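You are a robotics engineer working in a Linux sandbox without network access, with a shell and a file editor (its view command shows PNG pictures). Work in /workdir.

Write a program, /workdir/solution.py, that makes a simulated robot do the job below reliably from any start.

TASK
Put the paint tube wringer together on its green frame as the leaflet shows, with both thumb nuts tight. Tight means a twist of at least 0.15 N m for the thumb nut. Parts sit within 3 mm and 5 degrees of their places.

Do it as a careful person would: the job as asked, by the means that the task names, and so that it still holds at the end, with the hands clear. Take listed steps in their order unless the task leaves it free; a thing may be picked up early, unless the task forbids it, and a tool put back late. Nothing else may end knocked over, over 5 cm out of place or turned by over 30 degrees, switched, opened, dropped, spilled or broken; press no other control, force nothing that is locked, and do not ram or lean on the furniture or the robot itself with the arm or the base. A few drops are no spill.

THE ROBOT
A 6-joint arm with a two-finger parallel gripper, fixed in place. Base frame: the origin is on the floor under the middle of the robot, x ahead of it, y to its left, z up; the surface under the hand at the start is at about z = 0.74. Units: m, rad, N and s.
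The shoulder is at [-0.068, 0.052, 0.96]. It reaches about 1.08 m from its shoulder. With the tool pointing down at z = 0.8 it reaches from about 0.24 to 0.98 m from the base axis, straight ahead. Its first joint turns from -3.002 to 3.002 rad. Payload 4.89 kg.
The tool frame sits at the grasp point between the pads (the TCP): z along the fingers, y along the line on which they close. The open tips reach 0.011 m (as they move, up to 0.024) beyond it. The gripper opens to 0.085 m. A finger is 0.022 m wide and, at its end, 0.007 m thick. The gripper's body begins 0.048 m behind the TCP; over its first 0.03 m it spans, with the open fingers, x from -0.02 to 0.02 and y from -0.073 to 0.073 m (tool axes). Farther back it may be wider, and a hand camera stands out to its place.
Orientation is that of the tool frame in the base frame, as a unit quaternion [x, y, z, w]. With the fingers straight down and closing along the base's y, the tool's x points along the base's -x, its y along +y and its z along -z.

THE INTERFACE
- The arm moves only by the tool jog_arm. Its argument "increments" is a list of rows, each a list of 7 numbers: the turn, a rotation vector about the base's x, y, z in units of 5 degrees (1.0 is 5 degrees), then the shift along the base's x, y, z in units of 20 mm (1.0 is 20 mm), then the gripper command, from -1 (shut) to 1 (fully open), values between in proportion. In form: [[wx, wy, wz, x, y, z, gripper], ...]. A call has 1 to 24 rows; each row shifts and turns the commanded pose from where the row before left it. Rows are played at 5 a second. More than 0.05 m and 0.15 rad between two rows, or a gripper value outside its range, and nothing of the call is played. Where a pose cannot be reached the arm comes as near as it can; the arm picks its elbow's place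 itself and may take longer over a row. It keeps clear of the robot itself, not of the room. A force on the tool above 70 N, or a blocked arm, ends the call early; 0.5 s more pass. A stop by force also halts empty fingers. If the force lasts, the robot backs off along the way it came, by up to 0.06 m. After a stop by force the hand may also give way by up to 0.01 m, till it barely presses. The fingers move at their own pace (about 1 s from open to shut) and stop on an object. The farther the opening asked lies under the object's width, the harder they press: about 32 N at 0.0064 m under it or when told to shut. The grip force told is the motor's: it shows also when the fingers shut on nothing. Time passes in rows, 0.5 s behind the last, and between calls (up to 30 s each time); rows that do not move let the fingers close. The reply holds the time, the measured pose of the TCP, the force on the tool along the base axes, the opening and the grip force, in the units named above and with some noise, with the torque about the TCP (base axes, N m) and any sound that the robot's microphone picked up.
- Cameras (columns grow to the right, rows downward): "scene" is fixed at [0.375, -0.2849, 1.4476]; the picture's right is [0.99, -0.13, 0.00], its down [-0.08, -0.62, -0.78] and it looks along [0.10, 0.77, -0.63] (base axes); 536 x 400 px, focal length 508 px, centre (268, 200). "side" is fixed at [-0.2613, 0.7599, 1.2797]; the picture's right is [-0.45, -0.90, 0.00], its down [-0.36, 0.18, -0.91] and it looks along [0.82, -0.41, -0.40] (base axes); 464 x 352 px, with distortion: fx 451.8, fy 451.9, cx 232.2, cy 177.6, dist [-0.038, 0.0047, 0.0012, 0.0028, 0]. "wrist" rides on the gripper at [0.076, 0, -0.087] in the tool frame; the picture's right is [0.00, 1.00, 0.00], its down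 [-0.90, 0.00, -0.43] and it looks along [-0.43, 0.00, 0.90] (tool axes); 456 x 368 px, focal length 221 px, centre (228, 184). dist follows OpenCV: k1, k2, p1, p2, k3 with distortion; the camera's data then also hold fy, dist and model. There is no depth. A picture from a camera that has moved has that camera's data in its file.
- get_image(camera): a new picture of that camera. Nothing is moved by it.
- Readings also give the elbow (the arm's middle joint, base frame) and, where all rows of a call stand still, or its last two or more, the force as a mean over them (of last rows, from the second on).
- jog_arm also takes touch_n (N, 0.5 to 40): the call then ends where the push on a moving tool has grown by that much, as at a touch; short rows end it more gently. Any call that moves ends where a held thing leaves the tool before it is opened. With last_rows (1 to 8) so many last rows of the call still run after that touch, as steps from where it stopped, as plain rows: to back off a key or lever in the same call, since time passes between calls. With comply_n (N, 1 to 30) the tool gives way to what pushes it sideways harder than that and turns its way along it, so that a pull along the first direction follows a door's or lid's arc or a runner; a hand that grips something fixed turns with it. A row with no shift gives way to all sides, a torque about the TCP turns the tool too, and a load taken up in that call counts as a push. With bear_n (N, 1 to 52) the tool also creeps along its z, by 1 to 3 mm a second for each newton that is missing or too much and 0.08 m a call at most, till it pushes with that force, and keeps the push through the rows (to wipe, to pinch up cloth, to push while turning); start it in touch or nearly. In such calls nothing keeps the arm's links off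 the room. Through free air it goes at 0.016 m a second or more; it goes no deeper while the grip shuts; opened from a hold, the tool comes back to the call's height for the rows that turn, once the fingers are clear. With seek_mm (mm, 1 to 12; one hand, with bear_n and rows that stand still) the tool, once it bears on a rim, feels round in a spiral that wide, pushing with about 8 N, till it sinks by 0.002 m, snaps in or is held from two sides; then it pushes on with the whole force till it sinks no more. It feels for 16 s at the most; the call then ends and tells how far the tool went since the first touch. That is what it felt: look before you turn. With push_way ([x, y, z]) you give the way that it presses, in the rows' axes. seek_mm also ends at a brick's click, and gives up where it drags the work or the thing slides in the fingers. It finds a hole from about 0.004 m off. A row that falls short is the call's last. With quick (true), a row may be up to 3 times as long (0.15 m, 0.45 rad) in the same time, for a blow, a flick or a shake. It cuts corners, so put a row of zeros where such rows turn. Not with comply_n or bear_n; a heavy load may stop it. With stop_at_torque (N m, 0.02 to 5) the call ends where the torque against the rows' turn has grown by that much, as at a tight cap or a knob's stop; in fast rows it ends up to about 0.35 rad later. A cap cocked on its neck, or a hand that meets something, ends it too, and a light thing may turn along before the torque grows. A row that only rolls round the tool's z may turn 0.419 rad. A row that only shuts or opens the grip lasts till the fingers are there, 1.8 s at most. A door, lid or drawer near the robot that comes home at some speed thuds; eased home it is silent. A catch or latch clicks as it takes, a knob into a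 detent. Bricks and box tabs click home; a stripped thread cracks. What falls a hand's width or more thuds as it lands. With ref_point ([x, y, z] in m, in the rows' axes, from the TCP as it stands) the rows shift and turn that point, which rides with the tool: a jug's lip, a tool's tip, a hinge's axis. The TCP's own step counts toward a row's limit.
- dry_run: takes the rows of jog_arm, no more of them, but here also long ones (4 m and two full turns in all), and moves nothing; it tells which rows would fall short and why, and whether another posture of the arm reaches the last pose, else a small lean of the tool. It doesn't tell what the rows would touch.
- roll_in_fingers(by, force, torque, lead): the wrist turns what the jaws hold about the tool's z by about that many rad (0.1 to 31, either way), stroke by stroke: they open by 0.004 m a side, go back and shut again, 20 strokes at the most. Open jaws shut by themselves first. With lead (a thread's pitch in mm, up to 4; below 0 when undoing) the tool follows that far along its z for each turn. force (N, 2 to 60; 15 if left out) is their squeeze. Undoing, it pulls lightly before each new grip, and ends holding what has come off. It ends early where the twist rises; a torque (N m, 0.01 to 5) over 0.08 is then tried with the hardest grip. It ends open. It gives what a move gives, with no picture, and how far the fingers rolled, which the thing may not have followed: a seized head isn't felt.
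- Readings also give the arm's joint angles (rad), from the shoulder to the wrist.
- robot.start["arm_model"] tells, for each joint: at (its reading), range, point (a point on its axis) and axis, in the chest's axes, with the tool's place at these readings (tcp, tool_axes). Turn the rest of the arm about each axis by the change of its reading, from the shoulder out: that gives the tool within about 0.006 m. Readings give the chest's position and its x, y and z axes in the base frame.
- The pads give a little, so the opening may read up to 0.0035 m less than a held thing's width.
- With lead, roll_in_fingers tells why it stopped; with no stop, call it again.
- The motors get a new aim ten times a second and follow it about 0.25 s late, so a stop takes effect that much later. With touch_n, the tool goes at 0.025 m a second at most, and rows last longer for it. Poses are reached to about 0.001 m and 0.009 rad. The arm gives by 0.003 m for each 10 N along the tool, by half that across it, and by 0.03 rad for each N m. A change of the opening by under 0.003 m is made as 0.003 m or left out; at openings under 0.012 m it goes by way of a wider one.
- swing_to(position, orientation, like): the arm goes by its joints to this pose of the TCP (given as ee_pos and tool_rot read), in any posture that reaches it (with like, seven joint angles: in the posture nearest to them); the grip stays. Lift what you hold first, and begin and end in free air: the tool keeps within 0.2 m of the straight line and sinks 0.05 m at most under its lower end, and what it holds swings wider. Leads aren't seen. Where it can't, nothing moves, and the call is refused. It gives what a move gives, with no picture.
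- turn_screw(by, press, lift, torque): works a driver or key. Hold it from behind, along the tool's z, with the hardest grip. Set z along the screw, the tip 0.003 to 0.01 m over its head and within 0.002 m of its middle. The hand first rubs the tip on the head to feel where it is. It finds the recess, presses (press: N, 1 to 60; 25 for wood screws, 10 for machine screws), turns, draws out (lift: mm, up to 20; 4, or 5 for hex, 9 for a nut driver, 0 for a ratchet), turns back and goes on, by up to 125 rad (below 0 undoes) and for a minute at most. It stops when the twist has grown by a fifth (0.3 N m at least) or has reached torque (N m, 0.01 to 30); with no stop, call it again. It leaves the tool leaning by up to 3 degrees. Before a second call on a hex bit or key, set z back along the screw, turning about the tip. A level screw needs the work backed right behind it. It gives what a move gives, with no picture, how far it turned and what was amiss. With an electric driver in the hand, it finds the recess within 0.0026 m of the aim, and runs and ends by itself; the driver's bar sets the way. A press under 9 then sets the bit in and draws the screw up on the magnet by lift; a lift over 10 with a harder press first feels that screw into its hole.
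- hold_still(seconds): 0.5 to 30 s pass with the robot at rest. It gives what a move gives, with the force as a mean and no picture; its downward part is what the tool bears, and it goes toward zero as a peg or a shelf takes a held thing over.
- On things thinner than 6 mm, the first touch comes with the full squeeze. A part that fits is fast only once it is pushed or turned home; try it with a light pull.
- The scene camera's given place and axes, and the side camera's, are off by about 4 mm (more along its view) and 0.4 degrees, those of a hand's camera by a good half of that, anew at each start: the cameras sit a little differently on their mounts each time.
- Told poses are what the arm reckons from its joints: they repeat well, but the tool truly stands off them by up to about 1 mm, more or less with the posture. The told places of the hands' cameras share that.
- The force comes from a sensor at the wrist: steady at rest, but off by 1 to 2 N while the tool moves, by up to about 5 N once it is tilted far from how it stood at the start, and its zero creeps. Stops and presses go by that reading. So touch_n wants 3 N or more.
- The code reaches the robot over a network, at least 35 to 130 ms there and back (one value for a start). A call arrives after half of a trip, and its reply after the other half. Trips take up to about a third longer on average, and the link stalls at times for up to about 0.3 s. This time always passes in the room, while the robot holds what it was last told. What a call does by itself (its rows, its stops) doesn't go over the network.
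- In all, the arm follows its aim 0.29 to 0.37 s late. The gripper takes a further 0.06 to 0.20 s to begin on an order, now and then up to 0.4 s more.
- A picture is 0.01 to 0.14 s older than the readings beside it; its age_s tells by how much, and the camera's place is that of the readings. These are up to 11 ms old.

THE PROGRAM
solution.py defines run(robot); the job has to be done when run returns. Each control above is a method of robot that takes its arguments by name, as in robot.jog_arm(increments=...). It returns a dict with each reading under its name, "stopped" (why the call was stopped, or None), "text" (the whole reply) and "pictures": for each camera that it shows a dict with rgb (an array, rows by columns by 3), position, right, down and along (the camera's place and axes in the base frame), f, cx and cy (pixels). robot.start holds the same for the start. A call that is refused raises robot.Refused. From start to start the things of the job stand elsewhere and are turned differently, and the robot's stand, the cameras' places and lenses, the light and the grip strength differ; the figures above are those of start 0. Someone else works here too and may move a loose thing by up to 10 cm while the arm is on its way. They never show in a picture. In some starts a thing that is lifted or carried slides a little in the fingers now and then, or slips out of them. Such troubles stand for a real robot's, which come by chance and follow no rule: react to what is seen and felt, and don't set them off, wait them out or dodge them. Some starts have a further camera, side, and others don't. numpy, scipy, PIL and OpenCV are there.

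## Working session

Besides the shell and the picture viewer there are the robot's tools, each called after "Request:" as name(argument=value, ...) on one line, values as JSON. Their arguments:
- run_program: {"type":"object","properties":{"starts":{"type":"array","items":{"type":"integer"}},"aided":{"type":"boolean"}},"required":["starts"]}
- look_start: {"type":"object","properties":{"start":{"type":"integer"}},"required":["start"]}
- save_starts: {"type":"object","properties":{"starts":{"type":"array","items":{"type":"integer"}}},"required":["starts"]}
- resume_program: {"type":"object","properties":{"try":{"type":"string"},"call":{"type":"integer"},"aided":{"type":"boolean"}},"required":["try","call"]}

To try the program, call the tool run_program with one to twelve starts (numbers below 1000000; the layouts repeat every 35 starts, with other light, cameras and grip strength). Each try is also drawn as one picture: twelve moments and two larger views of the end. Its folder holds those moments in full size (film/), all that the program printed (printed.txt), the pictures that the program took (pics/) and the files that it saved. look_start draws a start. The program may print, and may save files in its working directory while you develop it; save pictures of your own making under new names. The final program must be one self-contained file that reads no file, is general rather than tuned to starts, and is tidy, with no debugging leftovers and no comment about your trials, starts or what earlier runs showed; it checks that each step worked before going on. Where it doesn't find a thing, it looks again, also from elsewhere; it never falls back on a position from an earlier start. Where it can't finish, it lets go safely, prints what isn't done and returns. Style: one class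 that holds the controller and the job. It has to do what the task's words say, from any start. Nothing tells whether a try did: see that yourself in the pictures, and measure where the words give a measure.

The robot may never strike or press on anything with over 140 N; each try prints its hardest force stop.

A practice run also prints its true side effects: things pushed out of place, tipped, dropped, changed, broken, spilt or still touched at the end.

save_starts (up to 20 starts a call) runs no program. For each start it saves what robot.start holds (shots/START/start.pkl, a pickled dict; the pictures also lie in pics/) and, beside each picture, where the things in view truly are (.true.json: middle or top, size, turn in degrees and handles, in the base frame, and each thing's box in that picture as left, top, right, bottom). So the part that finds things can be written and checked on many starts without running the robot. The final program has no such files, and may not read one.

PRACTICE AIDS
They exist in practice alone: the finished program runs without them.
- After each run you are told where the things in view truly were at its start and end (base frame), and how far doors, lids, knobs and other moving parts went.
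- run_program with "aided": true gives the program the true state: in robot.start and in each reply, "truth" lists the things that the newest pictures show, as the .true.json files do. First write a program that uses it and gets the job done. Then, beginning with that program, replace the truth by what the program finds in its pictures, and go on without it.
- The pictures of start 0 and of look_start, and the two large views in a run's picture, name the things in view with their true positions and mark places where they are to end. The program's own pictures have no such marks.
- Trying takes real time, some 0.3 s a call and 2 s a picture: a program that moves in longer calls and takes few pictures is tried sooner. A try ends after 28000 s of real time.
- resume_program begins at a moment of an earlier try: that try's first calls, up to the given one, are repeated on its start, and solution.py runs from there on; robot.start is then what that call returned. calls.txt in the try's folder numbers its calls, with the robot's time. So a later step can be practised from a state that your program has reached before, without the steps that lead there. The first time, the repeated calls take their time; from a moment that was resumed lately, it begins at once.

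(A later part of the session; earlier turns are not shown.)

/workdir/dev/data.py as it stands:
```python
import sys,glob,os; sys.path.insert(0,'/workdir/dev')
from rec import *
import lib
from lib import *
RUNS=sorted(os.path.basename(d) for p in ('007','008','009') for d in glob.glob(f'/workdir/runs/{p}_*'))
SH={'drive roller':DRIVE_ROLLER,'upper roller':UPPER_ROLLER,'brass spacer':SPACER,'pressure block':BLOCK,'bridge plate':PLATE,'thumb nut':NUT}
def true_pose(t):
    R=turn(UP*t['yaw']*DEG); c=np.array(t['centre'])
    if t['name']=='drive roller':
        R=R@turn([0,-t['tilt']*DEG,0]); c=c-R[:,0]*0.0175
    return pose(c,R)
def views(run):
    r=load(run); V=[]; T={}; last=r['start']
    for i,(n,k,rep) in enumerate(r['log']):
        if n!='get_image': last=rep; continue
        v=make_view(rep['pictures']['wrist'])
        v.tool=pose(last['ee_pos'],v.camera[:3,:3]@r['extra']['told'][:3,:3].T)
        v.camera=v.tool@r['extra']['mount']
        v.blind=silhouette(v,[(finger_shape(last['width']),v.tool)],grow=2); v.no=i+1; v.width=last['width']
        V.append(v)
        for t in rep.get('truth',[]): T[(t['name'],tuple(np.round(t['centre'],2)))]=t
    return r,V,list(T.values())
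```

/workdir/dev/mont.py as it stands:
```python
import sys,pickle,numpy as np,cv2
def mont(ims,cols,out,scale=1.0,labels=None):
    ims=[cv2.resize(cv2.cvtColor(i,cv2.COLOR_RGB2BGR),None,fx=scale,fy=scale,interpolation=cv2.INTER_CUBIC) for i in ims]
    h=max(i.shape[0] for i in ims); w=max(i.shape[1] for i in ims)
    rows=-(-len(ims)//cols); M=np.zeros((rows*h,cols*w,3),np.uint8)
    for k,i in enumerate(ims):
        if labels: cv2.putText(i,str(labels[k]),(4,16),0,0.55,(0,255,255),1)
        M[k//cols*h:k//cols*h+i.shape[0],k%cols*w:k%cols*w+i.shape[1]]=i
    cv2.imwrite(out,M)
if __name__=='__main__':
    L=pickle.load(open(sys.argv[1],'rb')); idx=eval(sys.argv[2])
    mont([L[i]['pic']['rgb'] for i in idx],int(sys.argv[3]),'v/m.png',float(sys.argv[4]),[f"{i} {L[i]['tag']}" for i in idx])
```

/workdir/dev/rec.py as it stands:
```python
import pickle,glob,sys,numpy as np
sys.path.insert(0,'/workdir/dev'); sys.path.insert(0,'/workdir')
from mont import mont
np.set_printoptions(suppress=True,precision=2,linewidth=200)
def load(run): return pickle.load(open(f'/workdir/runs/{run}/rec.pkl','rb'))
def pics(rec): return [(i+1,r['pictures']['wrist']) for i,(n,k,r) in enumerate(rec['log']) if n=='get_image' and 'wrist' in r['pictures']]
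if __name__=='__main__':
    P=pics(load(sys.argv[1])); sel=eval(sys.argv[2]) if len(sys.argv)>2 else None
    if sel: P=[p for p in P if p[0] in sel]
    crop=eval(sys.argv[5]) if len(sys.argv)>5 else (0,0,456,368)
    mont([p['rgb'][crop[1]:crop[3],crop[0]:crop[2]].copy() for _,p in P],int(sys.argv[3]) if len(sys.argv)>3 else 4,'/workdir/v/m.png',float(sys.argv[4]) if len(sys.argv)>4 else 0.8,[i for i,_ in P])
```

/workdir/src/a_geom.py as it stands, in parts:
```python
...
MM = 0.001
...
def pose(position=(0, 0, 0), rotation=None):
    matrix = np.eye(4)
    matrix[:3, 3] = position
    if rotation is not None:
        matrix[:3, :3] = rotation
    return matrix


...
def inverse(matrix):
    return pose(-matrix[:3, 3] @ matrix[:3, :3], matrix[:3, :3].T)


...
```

```bash
cd /workdir; grep -v "settled\|found" runs/011_start0/notes.txt | cut -c1-150 | awk 'NR<=60'; grep -c insert runs/011_start0/notes.txt;  grep insert runs/011_start0/notes.txt | cut -c1-90
```

```text
[3] frame match 0.79 0.74
[15] label [0.   0.94]
[15] frame [643.3 445.6 740. ] -44.91 share 0.78 mount [ 78.46   0.59 -88.48] [-0.18  0.06 -0.06]
[27] grip drive roller 11 tilt 4 direct True gap 30.0
[29] sight drive roller 0.58 [-0.3  0.3  0.1]
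[31] down [-0.8 -0.2  0.8] [0.3, -0.1, 0.3]
[32] closed 0.0264 31.9 [0.0, -0.4, 0.0]
[34] hold 0.45 [-4.8 -0.1 15.3] [ 0.7 -0.1 -0.1] [0.  0.5 0. ] 0.0264
[37] hold 0.54 [-4.8 -0.2 15.2] [-0.1 -0.  -0.1] [0.  0.2 0.1] 0.0264
[37] line up: frame 0.9 [-0.34 -0.09 -0.04] 0.04 off [ -0.7   0.2 -43.3]
[41] hold 0.51 [-4.9 -0.1 15.2] [-0.1  0.  -0.1] [-0.   0.2 -0.1] 0.0264
[41] line up: frame 0.77 [-0.08 -0.16 -0.12] 0.08 off [ 0.1 -0.  -0.5]
[44]   press True 4.8 stopped in row 8: the force on the tool changed by as much as was asked; the commanded pose now lies on the row's line, as far a
[45]   press True 4.8 stopped in row 4: the force on the tool changed by as much as was asked; the commanded pose now lies on the row's line, as far a
[45] insert drive roller (0, 0) short 4.8 [-0.2 -0.2] [1.0, 0.4, 0.6] [0.02, 0.15, -0.01]
[47] hold 0.4 [-4.7 -0.2 15.2] [ 0.2 -0.   0.1] [ 0.  -0.2  0.4] 0.0264
[47] line up: frame 0.77 [ 0.08 -0.01 -0.23] 0.09 off [ 0.2 -0.1  0.3]
[50]   press True 5.1 stopped in row 8: the force on the tool changed by as much as was asked; the commanded pose now lies on the row's line, as far a
[51]   press True 5.1 stopped in row 5: the force on the tool changed by as much as was asked; the commanded pose now lies on the row's line, as far a
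[51] insert drive roller (0, 0) short 5.1 [-0.3 -0.1] [0.2, 0.4, 0.8] [0.03, 0.05, -0.05]
[53] hold 0.4 [-4.2 -0.3 15.2] [ 0.5 -0.1  0. ] [-0.   0.1  0.2] 0.0264
[53] line up: frame 0.81 [ 0.14 -0.11 -0.12] 0.1 off [ 0.5 -0.5  0.5]
[62]   press True 3.6 stopped in row 9: the force on the tool changed by as much as was asked; the commanded pose now lies on the row's line, as far a
[63]   press True 2.8 stopped in row 4: the force on the tool changed by as much as was asked; the commanded pose now lies on the row's line, as far a
[64]   press True 2.2 stopped in row 3: the force on the tool changed by as much as was asked; the commanded pose now lies on the row's line, as far a
[64] insert drive roller (0.9, 0) short 2.2 [-0.8  0.3] [0.3, -0.1, 0.0] [-0.03, 0.02, -0.01]
[66] hold 0.44 [-4.1 -0.4 15.2] [ 0.1 -0.2 -0. ] [-0.  -0.   0.1] 0.0264
[66] line up: frame 0.81 [-0.14 -0.18 -0.08] 0.11 off [-0.6  1.2 -0.3]
[74] hold 0.47 [-4.1 -0.5 15.2] [ 0.  -0.1 -0. ] [-0.   0.1  0.2] 0.0264
[74] line up: frame 0.85 [ 0.11 -0.24 -0.14] 0.07 off [ 0.1 -0.8 -0.2]
[77]   press True 4.5 stopped in row 8: the force on the tool changed by as much as was asked; the commanded pose now lies on the row's line, as far a
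[78]   press True 4.4 stopped in row 4: the force on the tool changed by as much as was asked; the commanded pose now lies on the row's line, as far a
[78] insert drive roller (-0.9, 0) short 4.4 [-0.8  0.4] [0.5, 0.5, 0.7] [-0.01, 0.01, -0.01]
[80] hold 0.46 [-3.7 -0.5 15.2] [ 0.4  0.  -0. ] [-0.   0.2  0. ] 0.0264
[80] line up: frame 0.81 [ 0.07 -0.16 -0.15] 0.07 off [ 0.7 -1.3 -0.1]
[86] hold 0.44 [-3.7 -0.5 15.2] [-0. -0.  0.] [-0.  0. -0.] 0.0264
[86] line up: frame 0.8 [-0.04 -0.33 -0.08] 0.11 off [-0.4 -0.   0.5]
[95]   press True 4.5 stopped in row 9: the force on the tool changed by as much as was asked; the commanded pose now lies on the row's line, as far a
[96]   press True 4.5 stopped in row 4: the force on the tool changed by as much as was asked; the commanded pose now lies on the row's line, as far a
[96] insert drive roller (0, 0.9) short 4.5 [-1.5 -0.3] [1.6, 3.7, 0.8] [-0.01, 0.0, -0.25]
[98] hold 0.43 [-3.7 -0.6 15.2] [ 0.1 -0.1  0. ] [0. 0. 0.] 0.0264
[98] line up: frame 0.79 [ 0.24 -0.11 -0.31] 0.09 off [2.7 2.2 0.4]
[106] hold 0.44 [-3.6 -0.5 15.2] [ 0.   0.1 -0. ] [-0.   0.1 -0. ] 0.0264
[106] line up: frame 0.82 [ 0.15 -0.13 -0.14] 0.14 off [ 0.2  0.4 -0.1]
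[115]   press True 4.6 stopped in row 7: the force on the tool changed by as much as was asked; the commanded pose now lies on the row's line, as far 
[116]   press True 4.6 stopped in row 4: the force on the tool changed by as much as was asked; the commanded pose now lies on the row's line, as far 
[116] insert drive roller (0, -0.9) short 4.6 [-0.1  0.7] [0.1, 0.3, 0.8] [0.0, 0.03, -0.26]
[118] hold 0.45 [-3.7 -0.5 15.2] [-0.   0.1 -0. ] [-0.   0.1 -0. ] 0.0264
[118] line up: frame 0.84 [ 0.1  -0.23 -0.1 ] 0.06 off [ 1.1 -2.1 -0.5]
[122] hold 0.48 [-3.7 -0.5 15.2] [-0. -0.  0.] [ 0.  -0.1  0. ] 0.0264
[122] line up: frame 0.77 [ 0.18 -0.08 -0.18] 0.09 off [ 0.5 -0.1  0.6]
[125]   press True 3.6 stopped in row 9: the force on the tool changed by as much as was asked; the commanded pose now lies on the row's line, as far 
[126]   press True 3.1 stopped in row 4: the force on the tool changed by as much as was asked; the commanded pose now lies on the row's line, as far 
[126] insert drive roller (1.8, 0) short 3.1 [-0.2 -0. ] [0.2, 0.1, -1.1] [-0.02, 0.06, -0.01]
[128] hold 0.45 [-3.8 -0.6 15.1] [-0.1 -0.1 -0. ] [-0.   0.1  0.1] 0.0264
[128] line up: frame 0.8 [ 0.21 -0.01 -0.21] 0.07 off [-2.5  2.6 -0.2]
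[130] hold 0.45 [-4.1 -0.7 15.2] [-0.2 -0.1  0. ] [ 0.   0.1 -0. ] 0.0264
[130] line up: frame 0.77 [ 0.17  0.05 -0.26] 0.06 off [ 0.4 -0.1  0.1]
[137]   press True 5.3 stopped in row 8: the force on the tool changed by as much as was asked; the commanded pose now lies on the row's line, as far 
[138]   press True 4.3 stopped in row 5: the force on the tool changed by as much as was asked; the commanded pose now lies on the row's line, as far 
32
[45] insert drive roller (0, 0) short 4.8 [-0.2 -0.2] [1.0, 0.4, 0.6] [0.02, 0.15, -0.01]
[51] insert drive roller (0, 0) short 5.1 [-0.3 -0.1] [0.2, 0.4, 0.8] [0.03, 0.05, -0.05]
[64] insert drive roller (0.9, 0) short 2.2 [-0.8  0.3] [0.3, -0.1, 0.0] [-0.03, 0.02, -0.
[78] insert drive roller (-0.9, 0) short 4.4 [-0.8  0.4] [0.5, 0.5, 0.7] [-0.01, 0.01, -0.
[96] insert drive roller (0, 0.9) short 4.5 [-1.5 -0.3] [1.6, 3.7, 0.8] [-0.01, 0.0, -0.25
[116] insert drive roller (0, -0.9) short 4.6 [-0.1  0.7] [0.1, 0.3, 0.8] [0.0, 0.03, -0.2
[126] insert drive roller (1.8, 0) short 3.1 [-0.2 -0. ] [0.2, 0.1, -1.1] [-0.02, 0.06, -0
[139] insert drive roller (-1.8, 0) short 4.3 [-1.4  0.9] [4.3, -0.6, 0.9] [0.05, 0.04, -0
[162] insert drive roller (0, 0) short 5.5 [-0.1 -0.2] [1.1, 0.0, 0.6] [0.04, 0.11, 0.0]
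[173] insert drive roller (0, 0) short 5.6 [-0.3 -0.3] [0.7, -0.2, 0.5] [0.05, 0.07, 0.0]
[184] insert drive roller (0.9, 0) short 5.3 [-0.2 -0.3] [0.5, 0.2, 0.7] [0.08, 0.12, -0.2
[192] insert drive roller (-0.9, 0) short 5.2 [-1.2  0.4] [1.3, -0.1, 1.1] [0.12, 0.16, -0
[207] insert drive roller (0, 0.9) short 5.4 [-1.2 -0.8] [1.1, 0.0, 1.0] [0.08, 0.07, -0.0
[227] insert drive roller (0, -0.9) short 5.2 [0.  0.3] [1.1, 0.0, 1.1] [0.1, 0.18, -0.22]
[237] insert drive roller (1.8, 0) short 3.6 [-0.6 -0.5] [-0.4, -0.6, 0.5] [0.03, -0.02, -
[256] insert drive roller (-1.8, 0) short 5.2 [-1.2  1.2] [4.2, -0.8, 0.1] [0.1, 0.09, -0.
[285] insert drive roller (0, 0) short 5.8 [-0.6 -0.3] [1.1, -0.4, 0.7] [0.15, 0.24, -0.02
[291] insert drive roller (0, 0) short 5.5 [-0.5  0.1] [1.0, 0.2, 0.9] [0.1, 0.19, -0.24]
[297] insert drive roller (0.9, 0) short 5.2 [-0.4 -0.2] [0.7, 0.3, 0.8] [0.01, 0.08, -0.2
[312] insert drive roller (-0.9, 0) short 5.3 [-1.2  0.5] [3.5, 0.2, 0.9] [0.02, -0.01, -0
[326] insert drive roller (0, 0.9) short 5.4 [-1.1 -0.8] [0.8, 0.2, 0.4] [0.07, 0.04, -0.0
[340] insert drive roller (0, -0.9) short 5.0 [0.1 0.2] [0.8, 0.7, 1.6] [-0.05, 0.1, -0.23
[360] insert drive roller (1.8, 0) short 3.7 [-0.6 -0.4] [0.5, 0.2, -1.1] [0.04, 0.08, -0.
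[375] insert drive roller (-1.8, 0) short 4.6 [-1.7  0.4] [4.4, 0.0, 0.3] [-0.06, 0.07, -0
[409] insert drive roller (0, 0) short -0.1 [-0.9  0.9] [1.1, 0.2, 0.9] [-0.04, 0.07, 0.0]
[434] insert brass spacer (0, 0) short 0.0 [0.4 0.1] [-0.7, -3.9, 5.1] [-0.1, 0.15, 0.01]
[455] insert brass spacer (0, 0) short -0.9 [-0.2 -0.2] [0.4, -0.6, 3.7] [0.05, 0.13, 0.0]
[483] insert upper roller (0, 0) short 0.4 [-0.5 -0.3] [-1.3, -0.6, 6.2] [0.11, 0.2, -0.06
[550] insert pressure block (0, 0) short -0.5 [0.2 0.4] [0.1, 0.7, 4.4] [-0.1, 0.07, 0.0]
[568] insert pressure block (0, 0) short -0.5 [-0.4  0.1] [-0.6, -0.1, 4.2] [-0.03, 0.05, 
[595] insert bridge plate (0, 0) short 0.3 [-0.4 -0.2] [0.2, -0.2, 0.3] [-0.02, 0.01, -0.0
[614] insert thumb nut (0, 0) short 6.6 [0.8 0.4] [0.3, 0.0, 0.4] [-0.13, 0.05, 0.01]
```

```bash
cd /workdir; awk -F'[][]' '$2>=376 && $2<=412' runs/011_start0/notes.txt | grep -v settled | cut -c1-130; awk -F'[][]' '$2>=484 && $2<=550' runs/011_start0/notes.txt | grep "grip\|sight\|down" | cut -c1-130; cd dev; python3 - <<'EOF'
from data import *
r=load('011_start0'); F=inverse(r['extra']['frame'])
for i in (45,51,64,126,162,285,409):
    rep=r['log'][i-1][2]; T=F@pose(rep['ee_pos'],Rotation.from_quat(rep['tool_rot']).as_matrix())
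    print(i,np.round(T[:3,3]/MM,1),'x',T[:3,0],'z',T[:3,2],rep['wrist_torque'])
print(r['log'][43][2]['stopped'])
EOF
ls ../runs/011_start0/film
```

```text
[379] hold 0.4 [-4.7 -0.6 16.6] [ 0.7 -0.   0. ] [-0.   0.   0.1] 0.0264
[383] grip drive roller 13 tilt 4 direct True gap 30.0
[385] sight drive roller 0.51 [-2.1  1.2  0.1]
[387] down [ 0.1 -0.6 -0.5] [0.5, -0.1, 0.9]
[388] closed 0.0264 31.6 [0.3, 0.5, 0.7]
[390] hold 0.6 [-5.1  0.  15.9] [ 0.6  0.  -0.1] [0.  0.  0.1] 0.0264
[392] hold 0.62 [-5.  -0.  15.8] [ 0.1 -0.1 -0.1] [ 0.   0.2 -0. ] 0.0264
[392] line up: frame 0.85 [-0.29 -0.07  0.08] 0.03 off [ -0.1   0.  -44.1]
[400] hold 0.61 [-5.1 -0.1 15.7] [-0.1 -0.  -0.1] [ 0.   0.2 -0. ] 0.0264
[400] line up: frame 0.79 [-0.15 -0.05 -0.11] 0.1 off [ 0.5 -0.5 -0.1]
[409]   press True -0.1 stopped in row 9: the force on the tool changed by as much as was asked; the commanded pose now lies on th
[409] insert drive roller (0, 0) short -0.1 [-0.9  0.9] [1.1, 0.2, 0.9] [-0.04, 0.07, 0.0]
[412] grip brass spacer 16 tilt 0 direct True gap 12.2
[486] grip pressure block 74 tilt 10 direct False gap 13.0
[488] sight pressure block 0.59 [ 0.5 -0.2  0. ]
[490] down [ 0.9  0.3 -0.2] [0.9, -0.2, 0.4]
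[499] grip pressure block 60 tilt 0 direct True gap 1.7
[501] sight pressure block 0.83 [-0.7  0.4  0. ]
[503] down [0.  0.3 0.2] [0.6, 0.4, 1.0]
[512] grip pressure block 65 tilt 5 direct False gap 7.8
[514] sight pressure block 0.75 [0.5 0.1 0. ]
[516] down [0.  0.8 0.2] [0.7, 0.4, -0.1]
[525] grip pressure block 66 tilt 5 direct False gap 7.6
[527] sight pressure block 0.71 [-0.1  0.3  0. ]
[529] down [-0.1  0.5 -0.6] [0.5, -0.2, 0.7]
45 [ 5.  -0.  61.8] x [ 1.   -0.   -0.02] z [-0.02  0.   -1.  ] [0.02, 0.15, -0.01]
51 [ 5.2  0.1 62. ] x [ 1.    0.01 -0.02] z [-0.02 -0.   -1.  ] [0.03, 0.05, -0.05]
64 [ 6.3 -0.  59.3] x [ 1.    0.01 -0.  ] z [-0.    0.01 -1.  ] [-0.03, 0.02, -0.01]
126 [ 6.2 -0.3 60. ] x [ 1.    0.01 -0.01] z [-0.01  0.   -1.  ] [-0.02, 0.06, -0.01]
162 [ 6.5 -0.1 62.6] x [ 1.   -0.   -0.01] z [-0.01  0.01 -1.  ] [0.04, 0.11, 0.0]
285 [ 6.6  0.1 63.6] x [ 1.   -0.   -0.02] z [-0.02 -0.   -1.  ] [0.15, 0.24, -0.02]
409 [ 6.5 -0.2 57.5] x [ 1.   -0.01 -0.01] z [-0.01 -0.   -1.  ] [-0.04, 0.07, 0.0]
stopped in row 8: the force on the tool changed by as much as was asked; the commanded pose now lies on the row's line, as far along as the tool got
00_0s.png
01_42s.png
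02_97s.png
03_139s.png
04_192s.png
05_274s.png
06_340s.png
07_468s.png
08_647s.png
09_846s.png
10_940s.png
11_1067s.png
```

```bash
cd /workdir; cat > solution.py <<'EOF'
import numpy as np, pickle
def run(robot):
    X=np.array([.7071,-.7071,0]); Y=np.array([.7071,.7071,0]); Z=np.array([0,0,1.]); O=np.array([.6433,.4456,.74]); R=np.array([X,Y,Z])
    out=open('notes.txt','w'); pics=[]
    def mv(d,n=1,g=-1,**k):
        r=robot.jog_arm(increments=[[0,0,0,*(np.array(d)@R/20/n),g]]*n+[[0,0,0,0,0,0,g]]*3,**k)
        print(d,np.round(R@(r['ee_pos']-O)*1000,1),np.round(R@r['wrist_force'],1),np.round(R@r['wrist_torque'],2),r['stopped'],file=out)
    def pic():
        r=robot.get_image(camera='wrist'); pics.append(r['pictures']['wrist']['rgb'])
        for t in r['truth']:
            if t['name']=='drive roller': print(np.round(R@(t['centre']-O)*1000,1),t,file=out)
    pic()
    for _ in range(4): mv((0,0,-1))
    pic()
    for _ in range(4): mv((0.6,0,0))
    pic()
    for _ in range(3): mv((0,0,-1))
    pic()
    mv((0,0,0),g=-0.1); pic()
    mv((0,0,30),n=3,g=-0.1); mv((0,0,0),g=1); pic()
    pickle.dump(pics,open('pics.pkl','wb'))
EOF
```

```text
(no output)
```

Request:
resume_program(try="011_start0", call=45, aided=true)

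```text
start 0: the program ran to its end; ended at 138 s after 20 calls; force stops 0; side effects: none; picture: runs/012_start0/film.png
truly, at the start (base frame, m): drive roller middle [0.588, 0.182, 0.757], turned 142.0 degrees; upper roller middle [0.468, 0.379, 0.753], turned 164.0 degrees; brass spacer middle [0.578, 0.332, 0.746], turned -65.0 degrees; pressure block middle [0.679, 0.527, 0.747], turned 119.0 degrees; brass spacer middle [0.724, 0.487, 0.746], turned 143.0 degrees; pressure block middle [0.351, 0.534, 0.747], turned -35.0 degrees; bridge plate middle [0.517, 0.571, 0.745], turned -137.0 degrees; thumb nut middle [0.381, 0.33, 0.748], turned 84.0 degrees; thumb nut middle [0.612, 0.571, 0.748], turned 122.0 degrees; teal colour block middle [0.272, 0.668, 0.748], turned -39.0 degrees; knurled knob middle [0.187, 0.739, 0.748], turned -45.0 degrees
truly, at the end (base frame, m): drive roller middle [0.655, 0.433, 0.782], turned -45.0 degrees; upper roller middle [0.468, 0.379, 0.753], turned 164.0 degrees; brass spacer middle [0.578, 0.332, 0.746], turned -65.0 degrees; pressure block middle [0.679, 0.527, 0.747], turned 119.0 degrees; brass spacer middle [0.724, 0.487, 0.746], turned 143.0 degrees; pressure block middle [0.351, 0.534, 0.747], turned -35.0 degrees; bridge plate middle [0.517, 0.571, 0.745], turned -137.0 degrees; thumb nut middle [0.381, 0.33, 0.748], turned 84.0 degrees; thumb nut middle [0.612, 0.571, 0.748], turned 122.0 degrees; roller rest middle [0.778, 0.297, 0.753], turned -45.0 degrees; leaflet middle [0.857, 0.629, 0.873], turned -53.0 degrees; red colour block middle [0.332, 0.728, 0.748], turned -39.0 degrees; pink colour block middle [0.392, 0.788, 0.748], turned -52.0 degrees; teal colour block middle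 [0.272, 0.668, 0.748], turned -39.0 degrees
```

```bash
cd /workdir; cut -c1-200 runs/012_start0/notes.txt; cd dev; python3 - <<'EOF'
from rec import *
P=pickle.load(open('../runs/012_start0/pics.pkl','rb'))
mont([p[30:350,128:328].copy() for p in P],6,'../v/m.png',1.5)
EOF
```

```text
[16.5  0.1 46. ] {'name': 'drive roller', 'centre': [0.655, 0.434, 0.786], 'size': [0.136, 0.042, 0.042], 'yaw': -45.0, 'tilt': 14, 'foot_top_z': [0.753, 0.82]}
(0, 0, -1) [ 5.2 -0.1 62.1] [0.6 0.1 2.8] [-0.04  0.13  0.01] None
(0, 0, -1) [ 5.2  0.  62.1] [ 0.4 -0.4  4.7] [-0.06  0.12  0.  ] None
(0, 0, -1) [ 5.2  0.1 62.1] [ 0.1 -0.8  6.8] [-0.06  0.11  0.02] None
(0, 0, -1) [ 5.2  0.1 62. ] [-0.2 -1.5  8.6] [-0.06  0.09  0.03] None
[16.5  0.1 46. ] {'name': 'drive roller', 'centre': [0.655, 0.434, 0.786], 'size': [0.136, 0.042, 0.042], 'yaw': -45.0, 'tilt': 13, 'foot_top_z': [0.753, 0.82]}
(0.6, 0, 0) [ 5.3  0.2 62. ] [ 0.1 -0.8  8.6] [-0.1   0.11  0.01] None
(0.6, 0, 0) [ 5.4  0.2 62. ] [-1.1  0.8  8.4] [-0.02  0.11  0.01] None
(0.6, 0, 0) [ 6.3  0.4 60.9] [-1.8 -0.1  7.1] [-0.05 -0.26  0.01] None
(0.6, 0, 0) [ 6.4  0.4 60.8] [-1.6 -0.   6.3] [-0.06 -0.3  -0.01] None
[17.9  0.1 46. ] {'name': 'drive roller', 'centre': [0.656, 0.433, 0.786], 'size': [0.136, 0.042, 0.042], 'yaw': -45.0, 'tilt': 13, 'foot_top_z': [0.753, 0.818]}
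(0, 0, -1) [ 6.4  0.1 60. ] [-2.3  1.   6.9] [-0.03 -0.27  0.02] None
(0, 0, -1) [ 6.6  0.  59.8] [-1.4  0.6  6.4] [ 0.01 -0.24  0.03] None
(0, 0, -1) [ 6.8  0.1 57.7] [-2.1  1.6  6.4] [-0.08 -0.28  0.02] None
[17.9  0.1 44. ] {'name': 'drive roller', 'centre': [0.656, 0.433, 0.784], 'size': [0.136, 0.042, 0.042], 'yaw': -45.0, 'tilt': 11, 'foot_top_z': [0.755, 0.812]}
(0, 0, 0) [ 6.9  0.1 57.7] [-0.   0.4  0.2] [-0.05  0.01  0.  ] None
[17.2 -0.6 42. ] {'name': 'drive roller', 'centre': [0.655, 0.433, 0.782], 'size': [0.136, 0.042, 0.042], 'yaw': -45.0, 'tilt': 7, 'foot_top_z': [0.758, 0.805]}
(0, 0, 30) [ 6.5 -0.3 84.9] [ 0.1  0.5 -0.5] [-0.07  0.04 -0.03] None
(0, 0, 0) [ 6.5 -0.3 84.8] [-0.4  0.5 -0.5] [-0.06 -0.02 -0.02] None
[17.2 -0.6 42. ] {'name': 'drive roller', 'centre': [0.655, 0.433, 0.782], 'size': [0.136, 0.042, 0.042], 'yaw': -45.0, 'tilt': 7, 'foot_top_z': [0.758, 0.805]}
```

View /workdir/v/m.png

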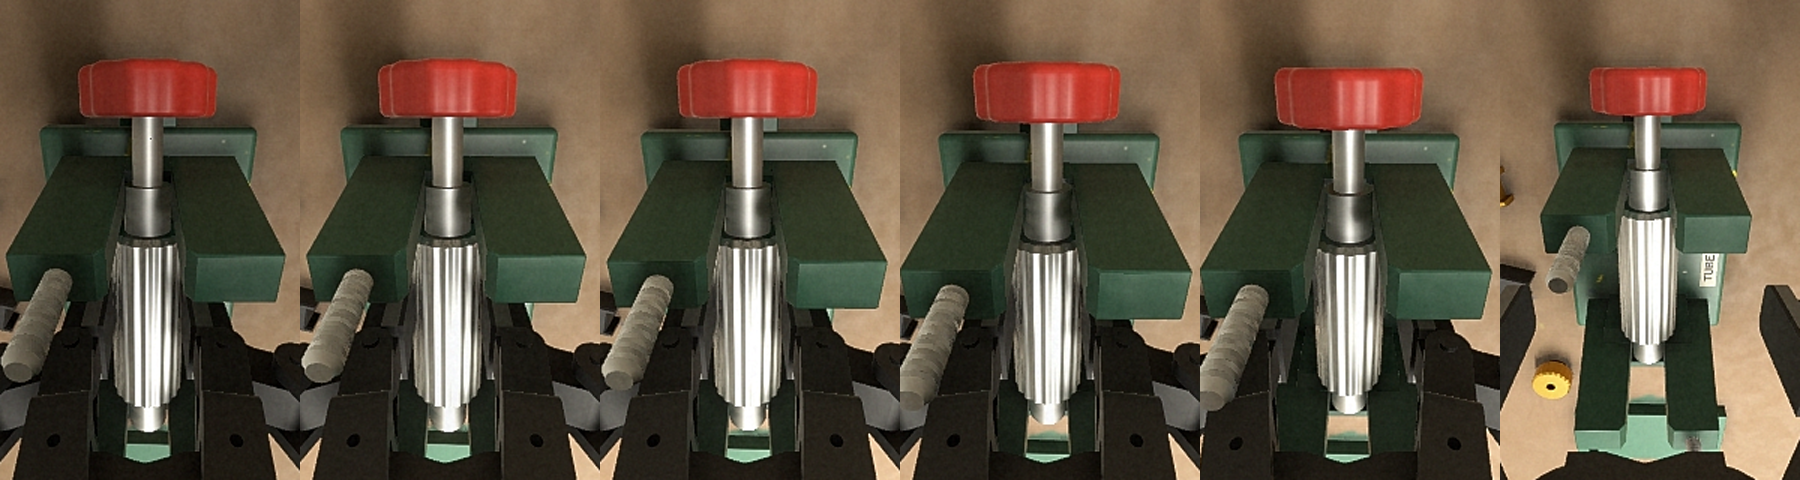

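```bash
cd /workdir; cat > solution.py <<'EOF'
import numpy as np, pickle
def run(robot):
    X=np.array([.7071,-.7071,0]); Y=np.array([.7071,.7071,0]); Z=np.array([0,0,1.]); O=np.array([.6433,.4456,.74]); R=np.array([X,Y,Z])
    out=open('notes.txt','w'); pics=[]
    def show(r):
        print(np.round(R@(r['ee_pos']-O)*1000,1),np.round(R@r['wrist_force'],1),np.round(R@r['wrist_torque'],2),r['width'],r['joint angles'][-1],r['stopped'],file=out)
        print('   ',[l for l in r['text'].split('\n') if l.split(':')[0] not in ('ee_pos','tool_rot','wrist_force','wrist_torque','width','grip_force','joint angles','elbow','chest position','chest axes')],[k for k in r if k not in robot.start],file=out)
    def pic():
        r=robot.get_image(camera='wrist'); pics.append(r['pictures']['wrist']['rgb'])
        for t in r['truth']:
            if t['name']=='thumb nut' and t['centre'][2]>0.8: print('  truth',np.round(R@(t['centre']-O)*1000,1),t['yaw'],t['tilt'],file=out)
    pic()
    for by in (6.28,12.56,31,31):
        show(robot.roll_in_fingers(by=by,lead=1.0,torque=0.25)); pic()
    pickle.dump(pics,open('pics.pkl','wb'))
EOF
```

```text
(no output)
```

Request:
resume_program(try="011_start0", call=614, aided=true)

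```text
start 0: the program ran to its end; ended at 1252 s after 9 calls; force stops 0; side effects: none; picture: runs/013_start0/film.png
truly, at the start (base frame, m): drive roller middle [0.588, 0.182, 0.757], turned 142.0 degrees; upper roller middle [0.468, 0.379, 0.753], turned 164.0 degrees; brass spacer middle [0.578, 0.332, 0.746], turned -65.0 degrees; pressure block middle [0.679, 0.527, 0.747], turned 119.0 degrees; brass spacer middle [0.724, 0.487, 0.746], turned 143.0 degrees; pressure block middle [0.351, 0.534, 0.747], turned -35.0 degrees; bridge plate middle [0.517, 0.571, 0.745], turned -137.0 degrees; thumb nut middle [0.381, 0.33, 0.748], turned 84.0 degrees; thumb nut middle [0.612, 0.571, 0.748], turned 122.0 degrees; teal colour block middle [0.272, 0.668, 0.748], turned -39.0 degrees; knurled knob middle [0.187, 0.739, 0.748], turned -45.0 degrees
truly, at the end (base frame, m): drive roller middle [0.655, 0.433, 0.782], turned -45.0 degrees; upper roller middle [0.643, 0.445, 0.81], turned 135.0 degrees; brass spacer middle [0.675, 0.414, 0.796], turned -45.0 degrees; pressure block middle [0.612, 0.477, 0.825], turned 135.0 degrees; brass spacer middle [0.611, 0.478, 0.796], turned -45.0 degrees; pressure block middle [0.676, 0.414, 0.825], turned -45.0 degrees; bridge plate middle [0.644, 0.446, 0.838], turned 135.0 degrees; thumb nut middle [0.381, 0.33, 0.748], turned 84.0 degrees; thumb nut middle [0.599, 0.465, 0.851], turned 92.0 degrees; roller rest middle [0.778, 0.297, 0.753], turned -45.0 degrees; leaflet middle [0.857, 0.629, 0.873], turned -53.0 degrees; red colour block middle [0.332, 0.728, 0.748], turned -39.0 degrees; pink colour block middle [0.392, 0.788, 0.748], turned -52.0 degrees; teal colour block middle [0.272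, 0.668, 0.748], turned -39.0 degrees; yellow colour block middle [0.453, 0.849, 0.748], turned -42.0 degrees
```

```bash
cd /workdir; cut -c1-700 runs/013_start0/notes.txt; cd dev; python3 - <<'EOF'
from rec import *
P=pickle.load(open('../runs/013_start0/pics.pkl','rb'))
mont([p[100:320,118:338].copy() for p in P],5,'../v/m.png',1.6)
EOF
```

```text
  truth [-45.  -17.6 117. ] 123.0 0
[-45.  -18.  136.8] [0.5 0.6 0.3] [-0.08  0.08 -0.02] 0.0389 0.002 None
    ['time_s: 1096.8', 'mean force: [0.7, 0.22, 0.3]', 'fingers rolled: 6.283', 'strokes: 4'] ['mean force', 'fingers rolled', 'strokes']
  truth [-45.  -17.6 116. ] 123.0 0
[-45.3 -18.5 134.4] [-0.1  0.2  0.2] [-0.01  0.01  0.  ] 0.0389 -0.002 None
    ['time_s: 1150.0', 'mean force: [0.17, 0.2, 0.4]', 'fingers rolled: 12.566', 'strokes: 6'] ['mean force', 'fingers rolled', 'strokes']
  truth [-45.  -17.6 114. ] 124.0 0
[-45.1 -18.4 131.4] [0.4 0.6 0.5] [-0.08  0.07 -0.01] 0.0391 2.621 None
    ['time_s: 1216.8', 'mean force: [0.56, 0.1, 0.34]', 'fingers rolled: 18.326', 'strokes: 7'] ['mean force', 'fingers rolled', 'strokes']
  truth [-45.  -17.6 111. ] 164.0 0
[-45.1 -17.7 131.9] [ 0.4 -0.1  0.3] [-0.    0.04  0.  ] 0.0384 -0.244 the twist at the wrist rose to the torque asked for
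    ['time_s: 1251.5', 'mean force: [0.34, 0.02, 0.31]', 'fingers rolled: 3.159', 'strokes: 4', 'stopped: the twist at the wrist rose to the torque asked for'] ['mean force', 'fingers rolled', 'strokes']
  truth [-45.  -17.6 111. ] 92.0 0
```

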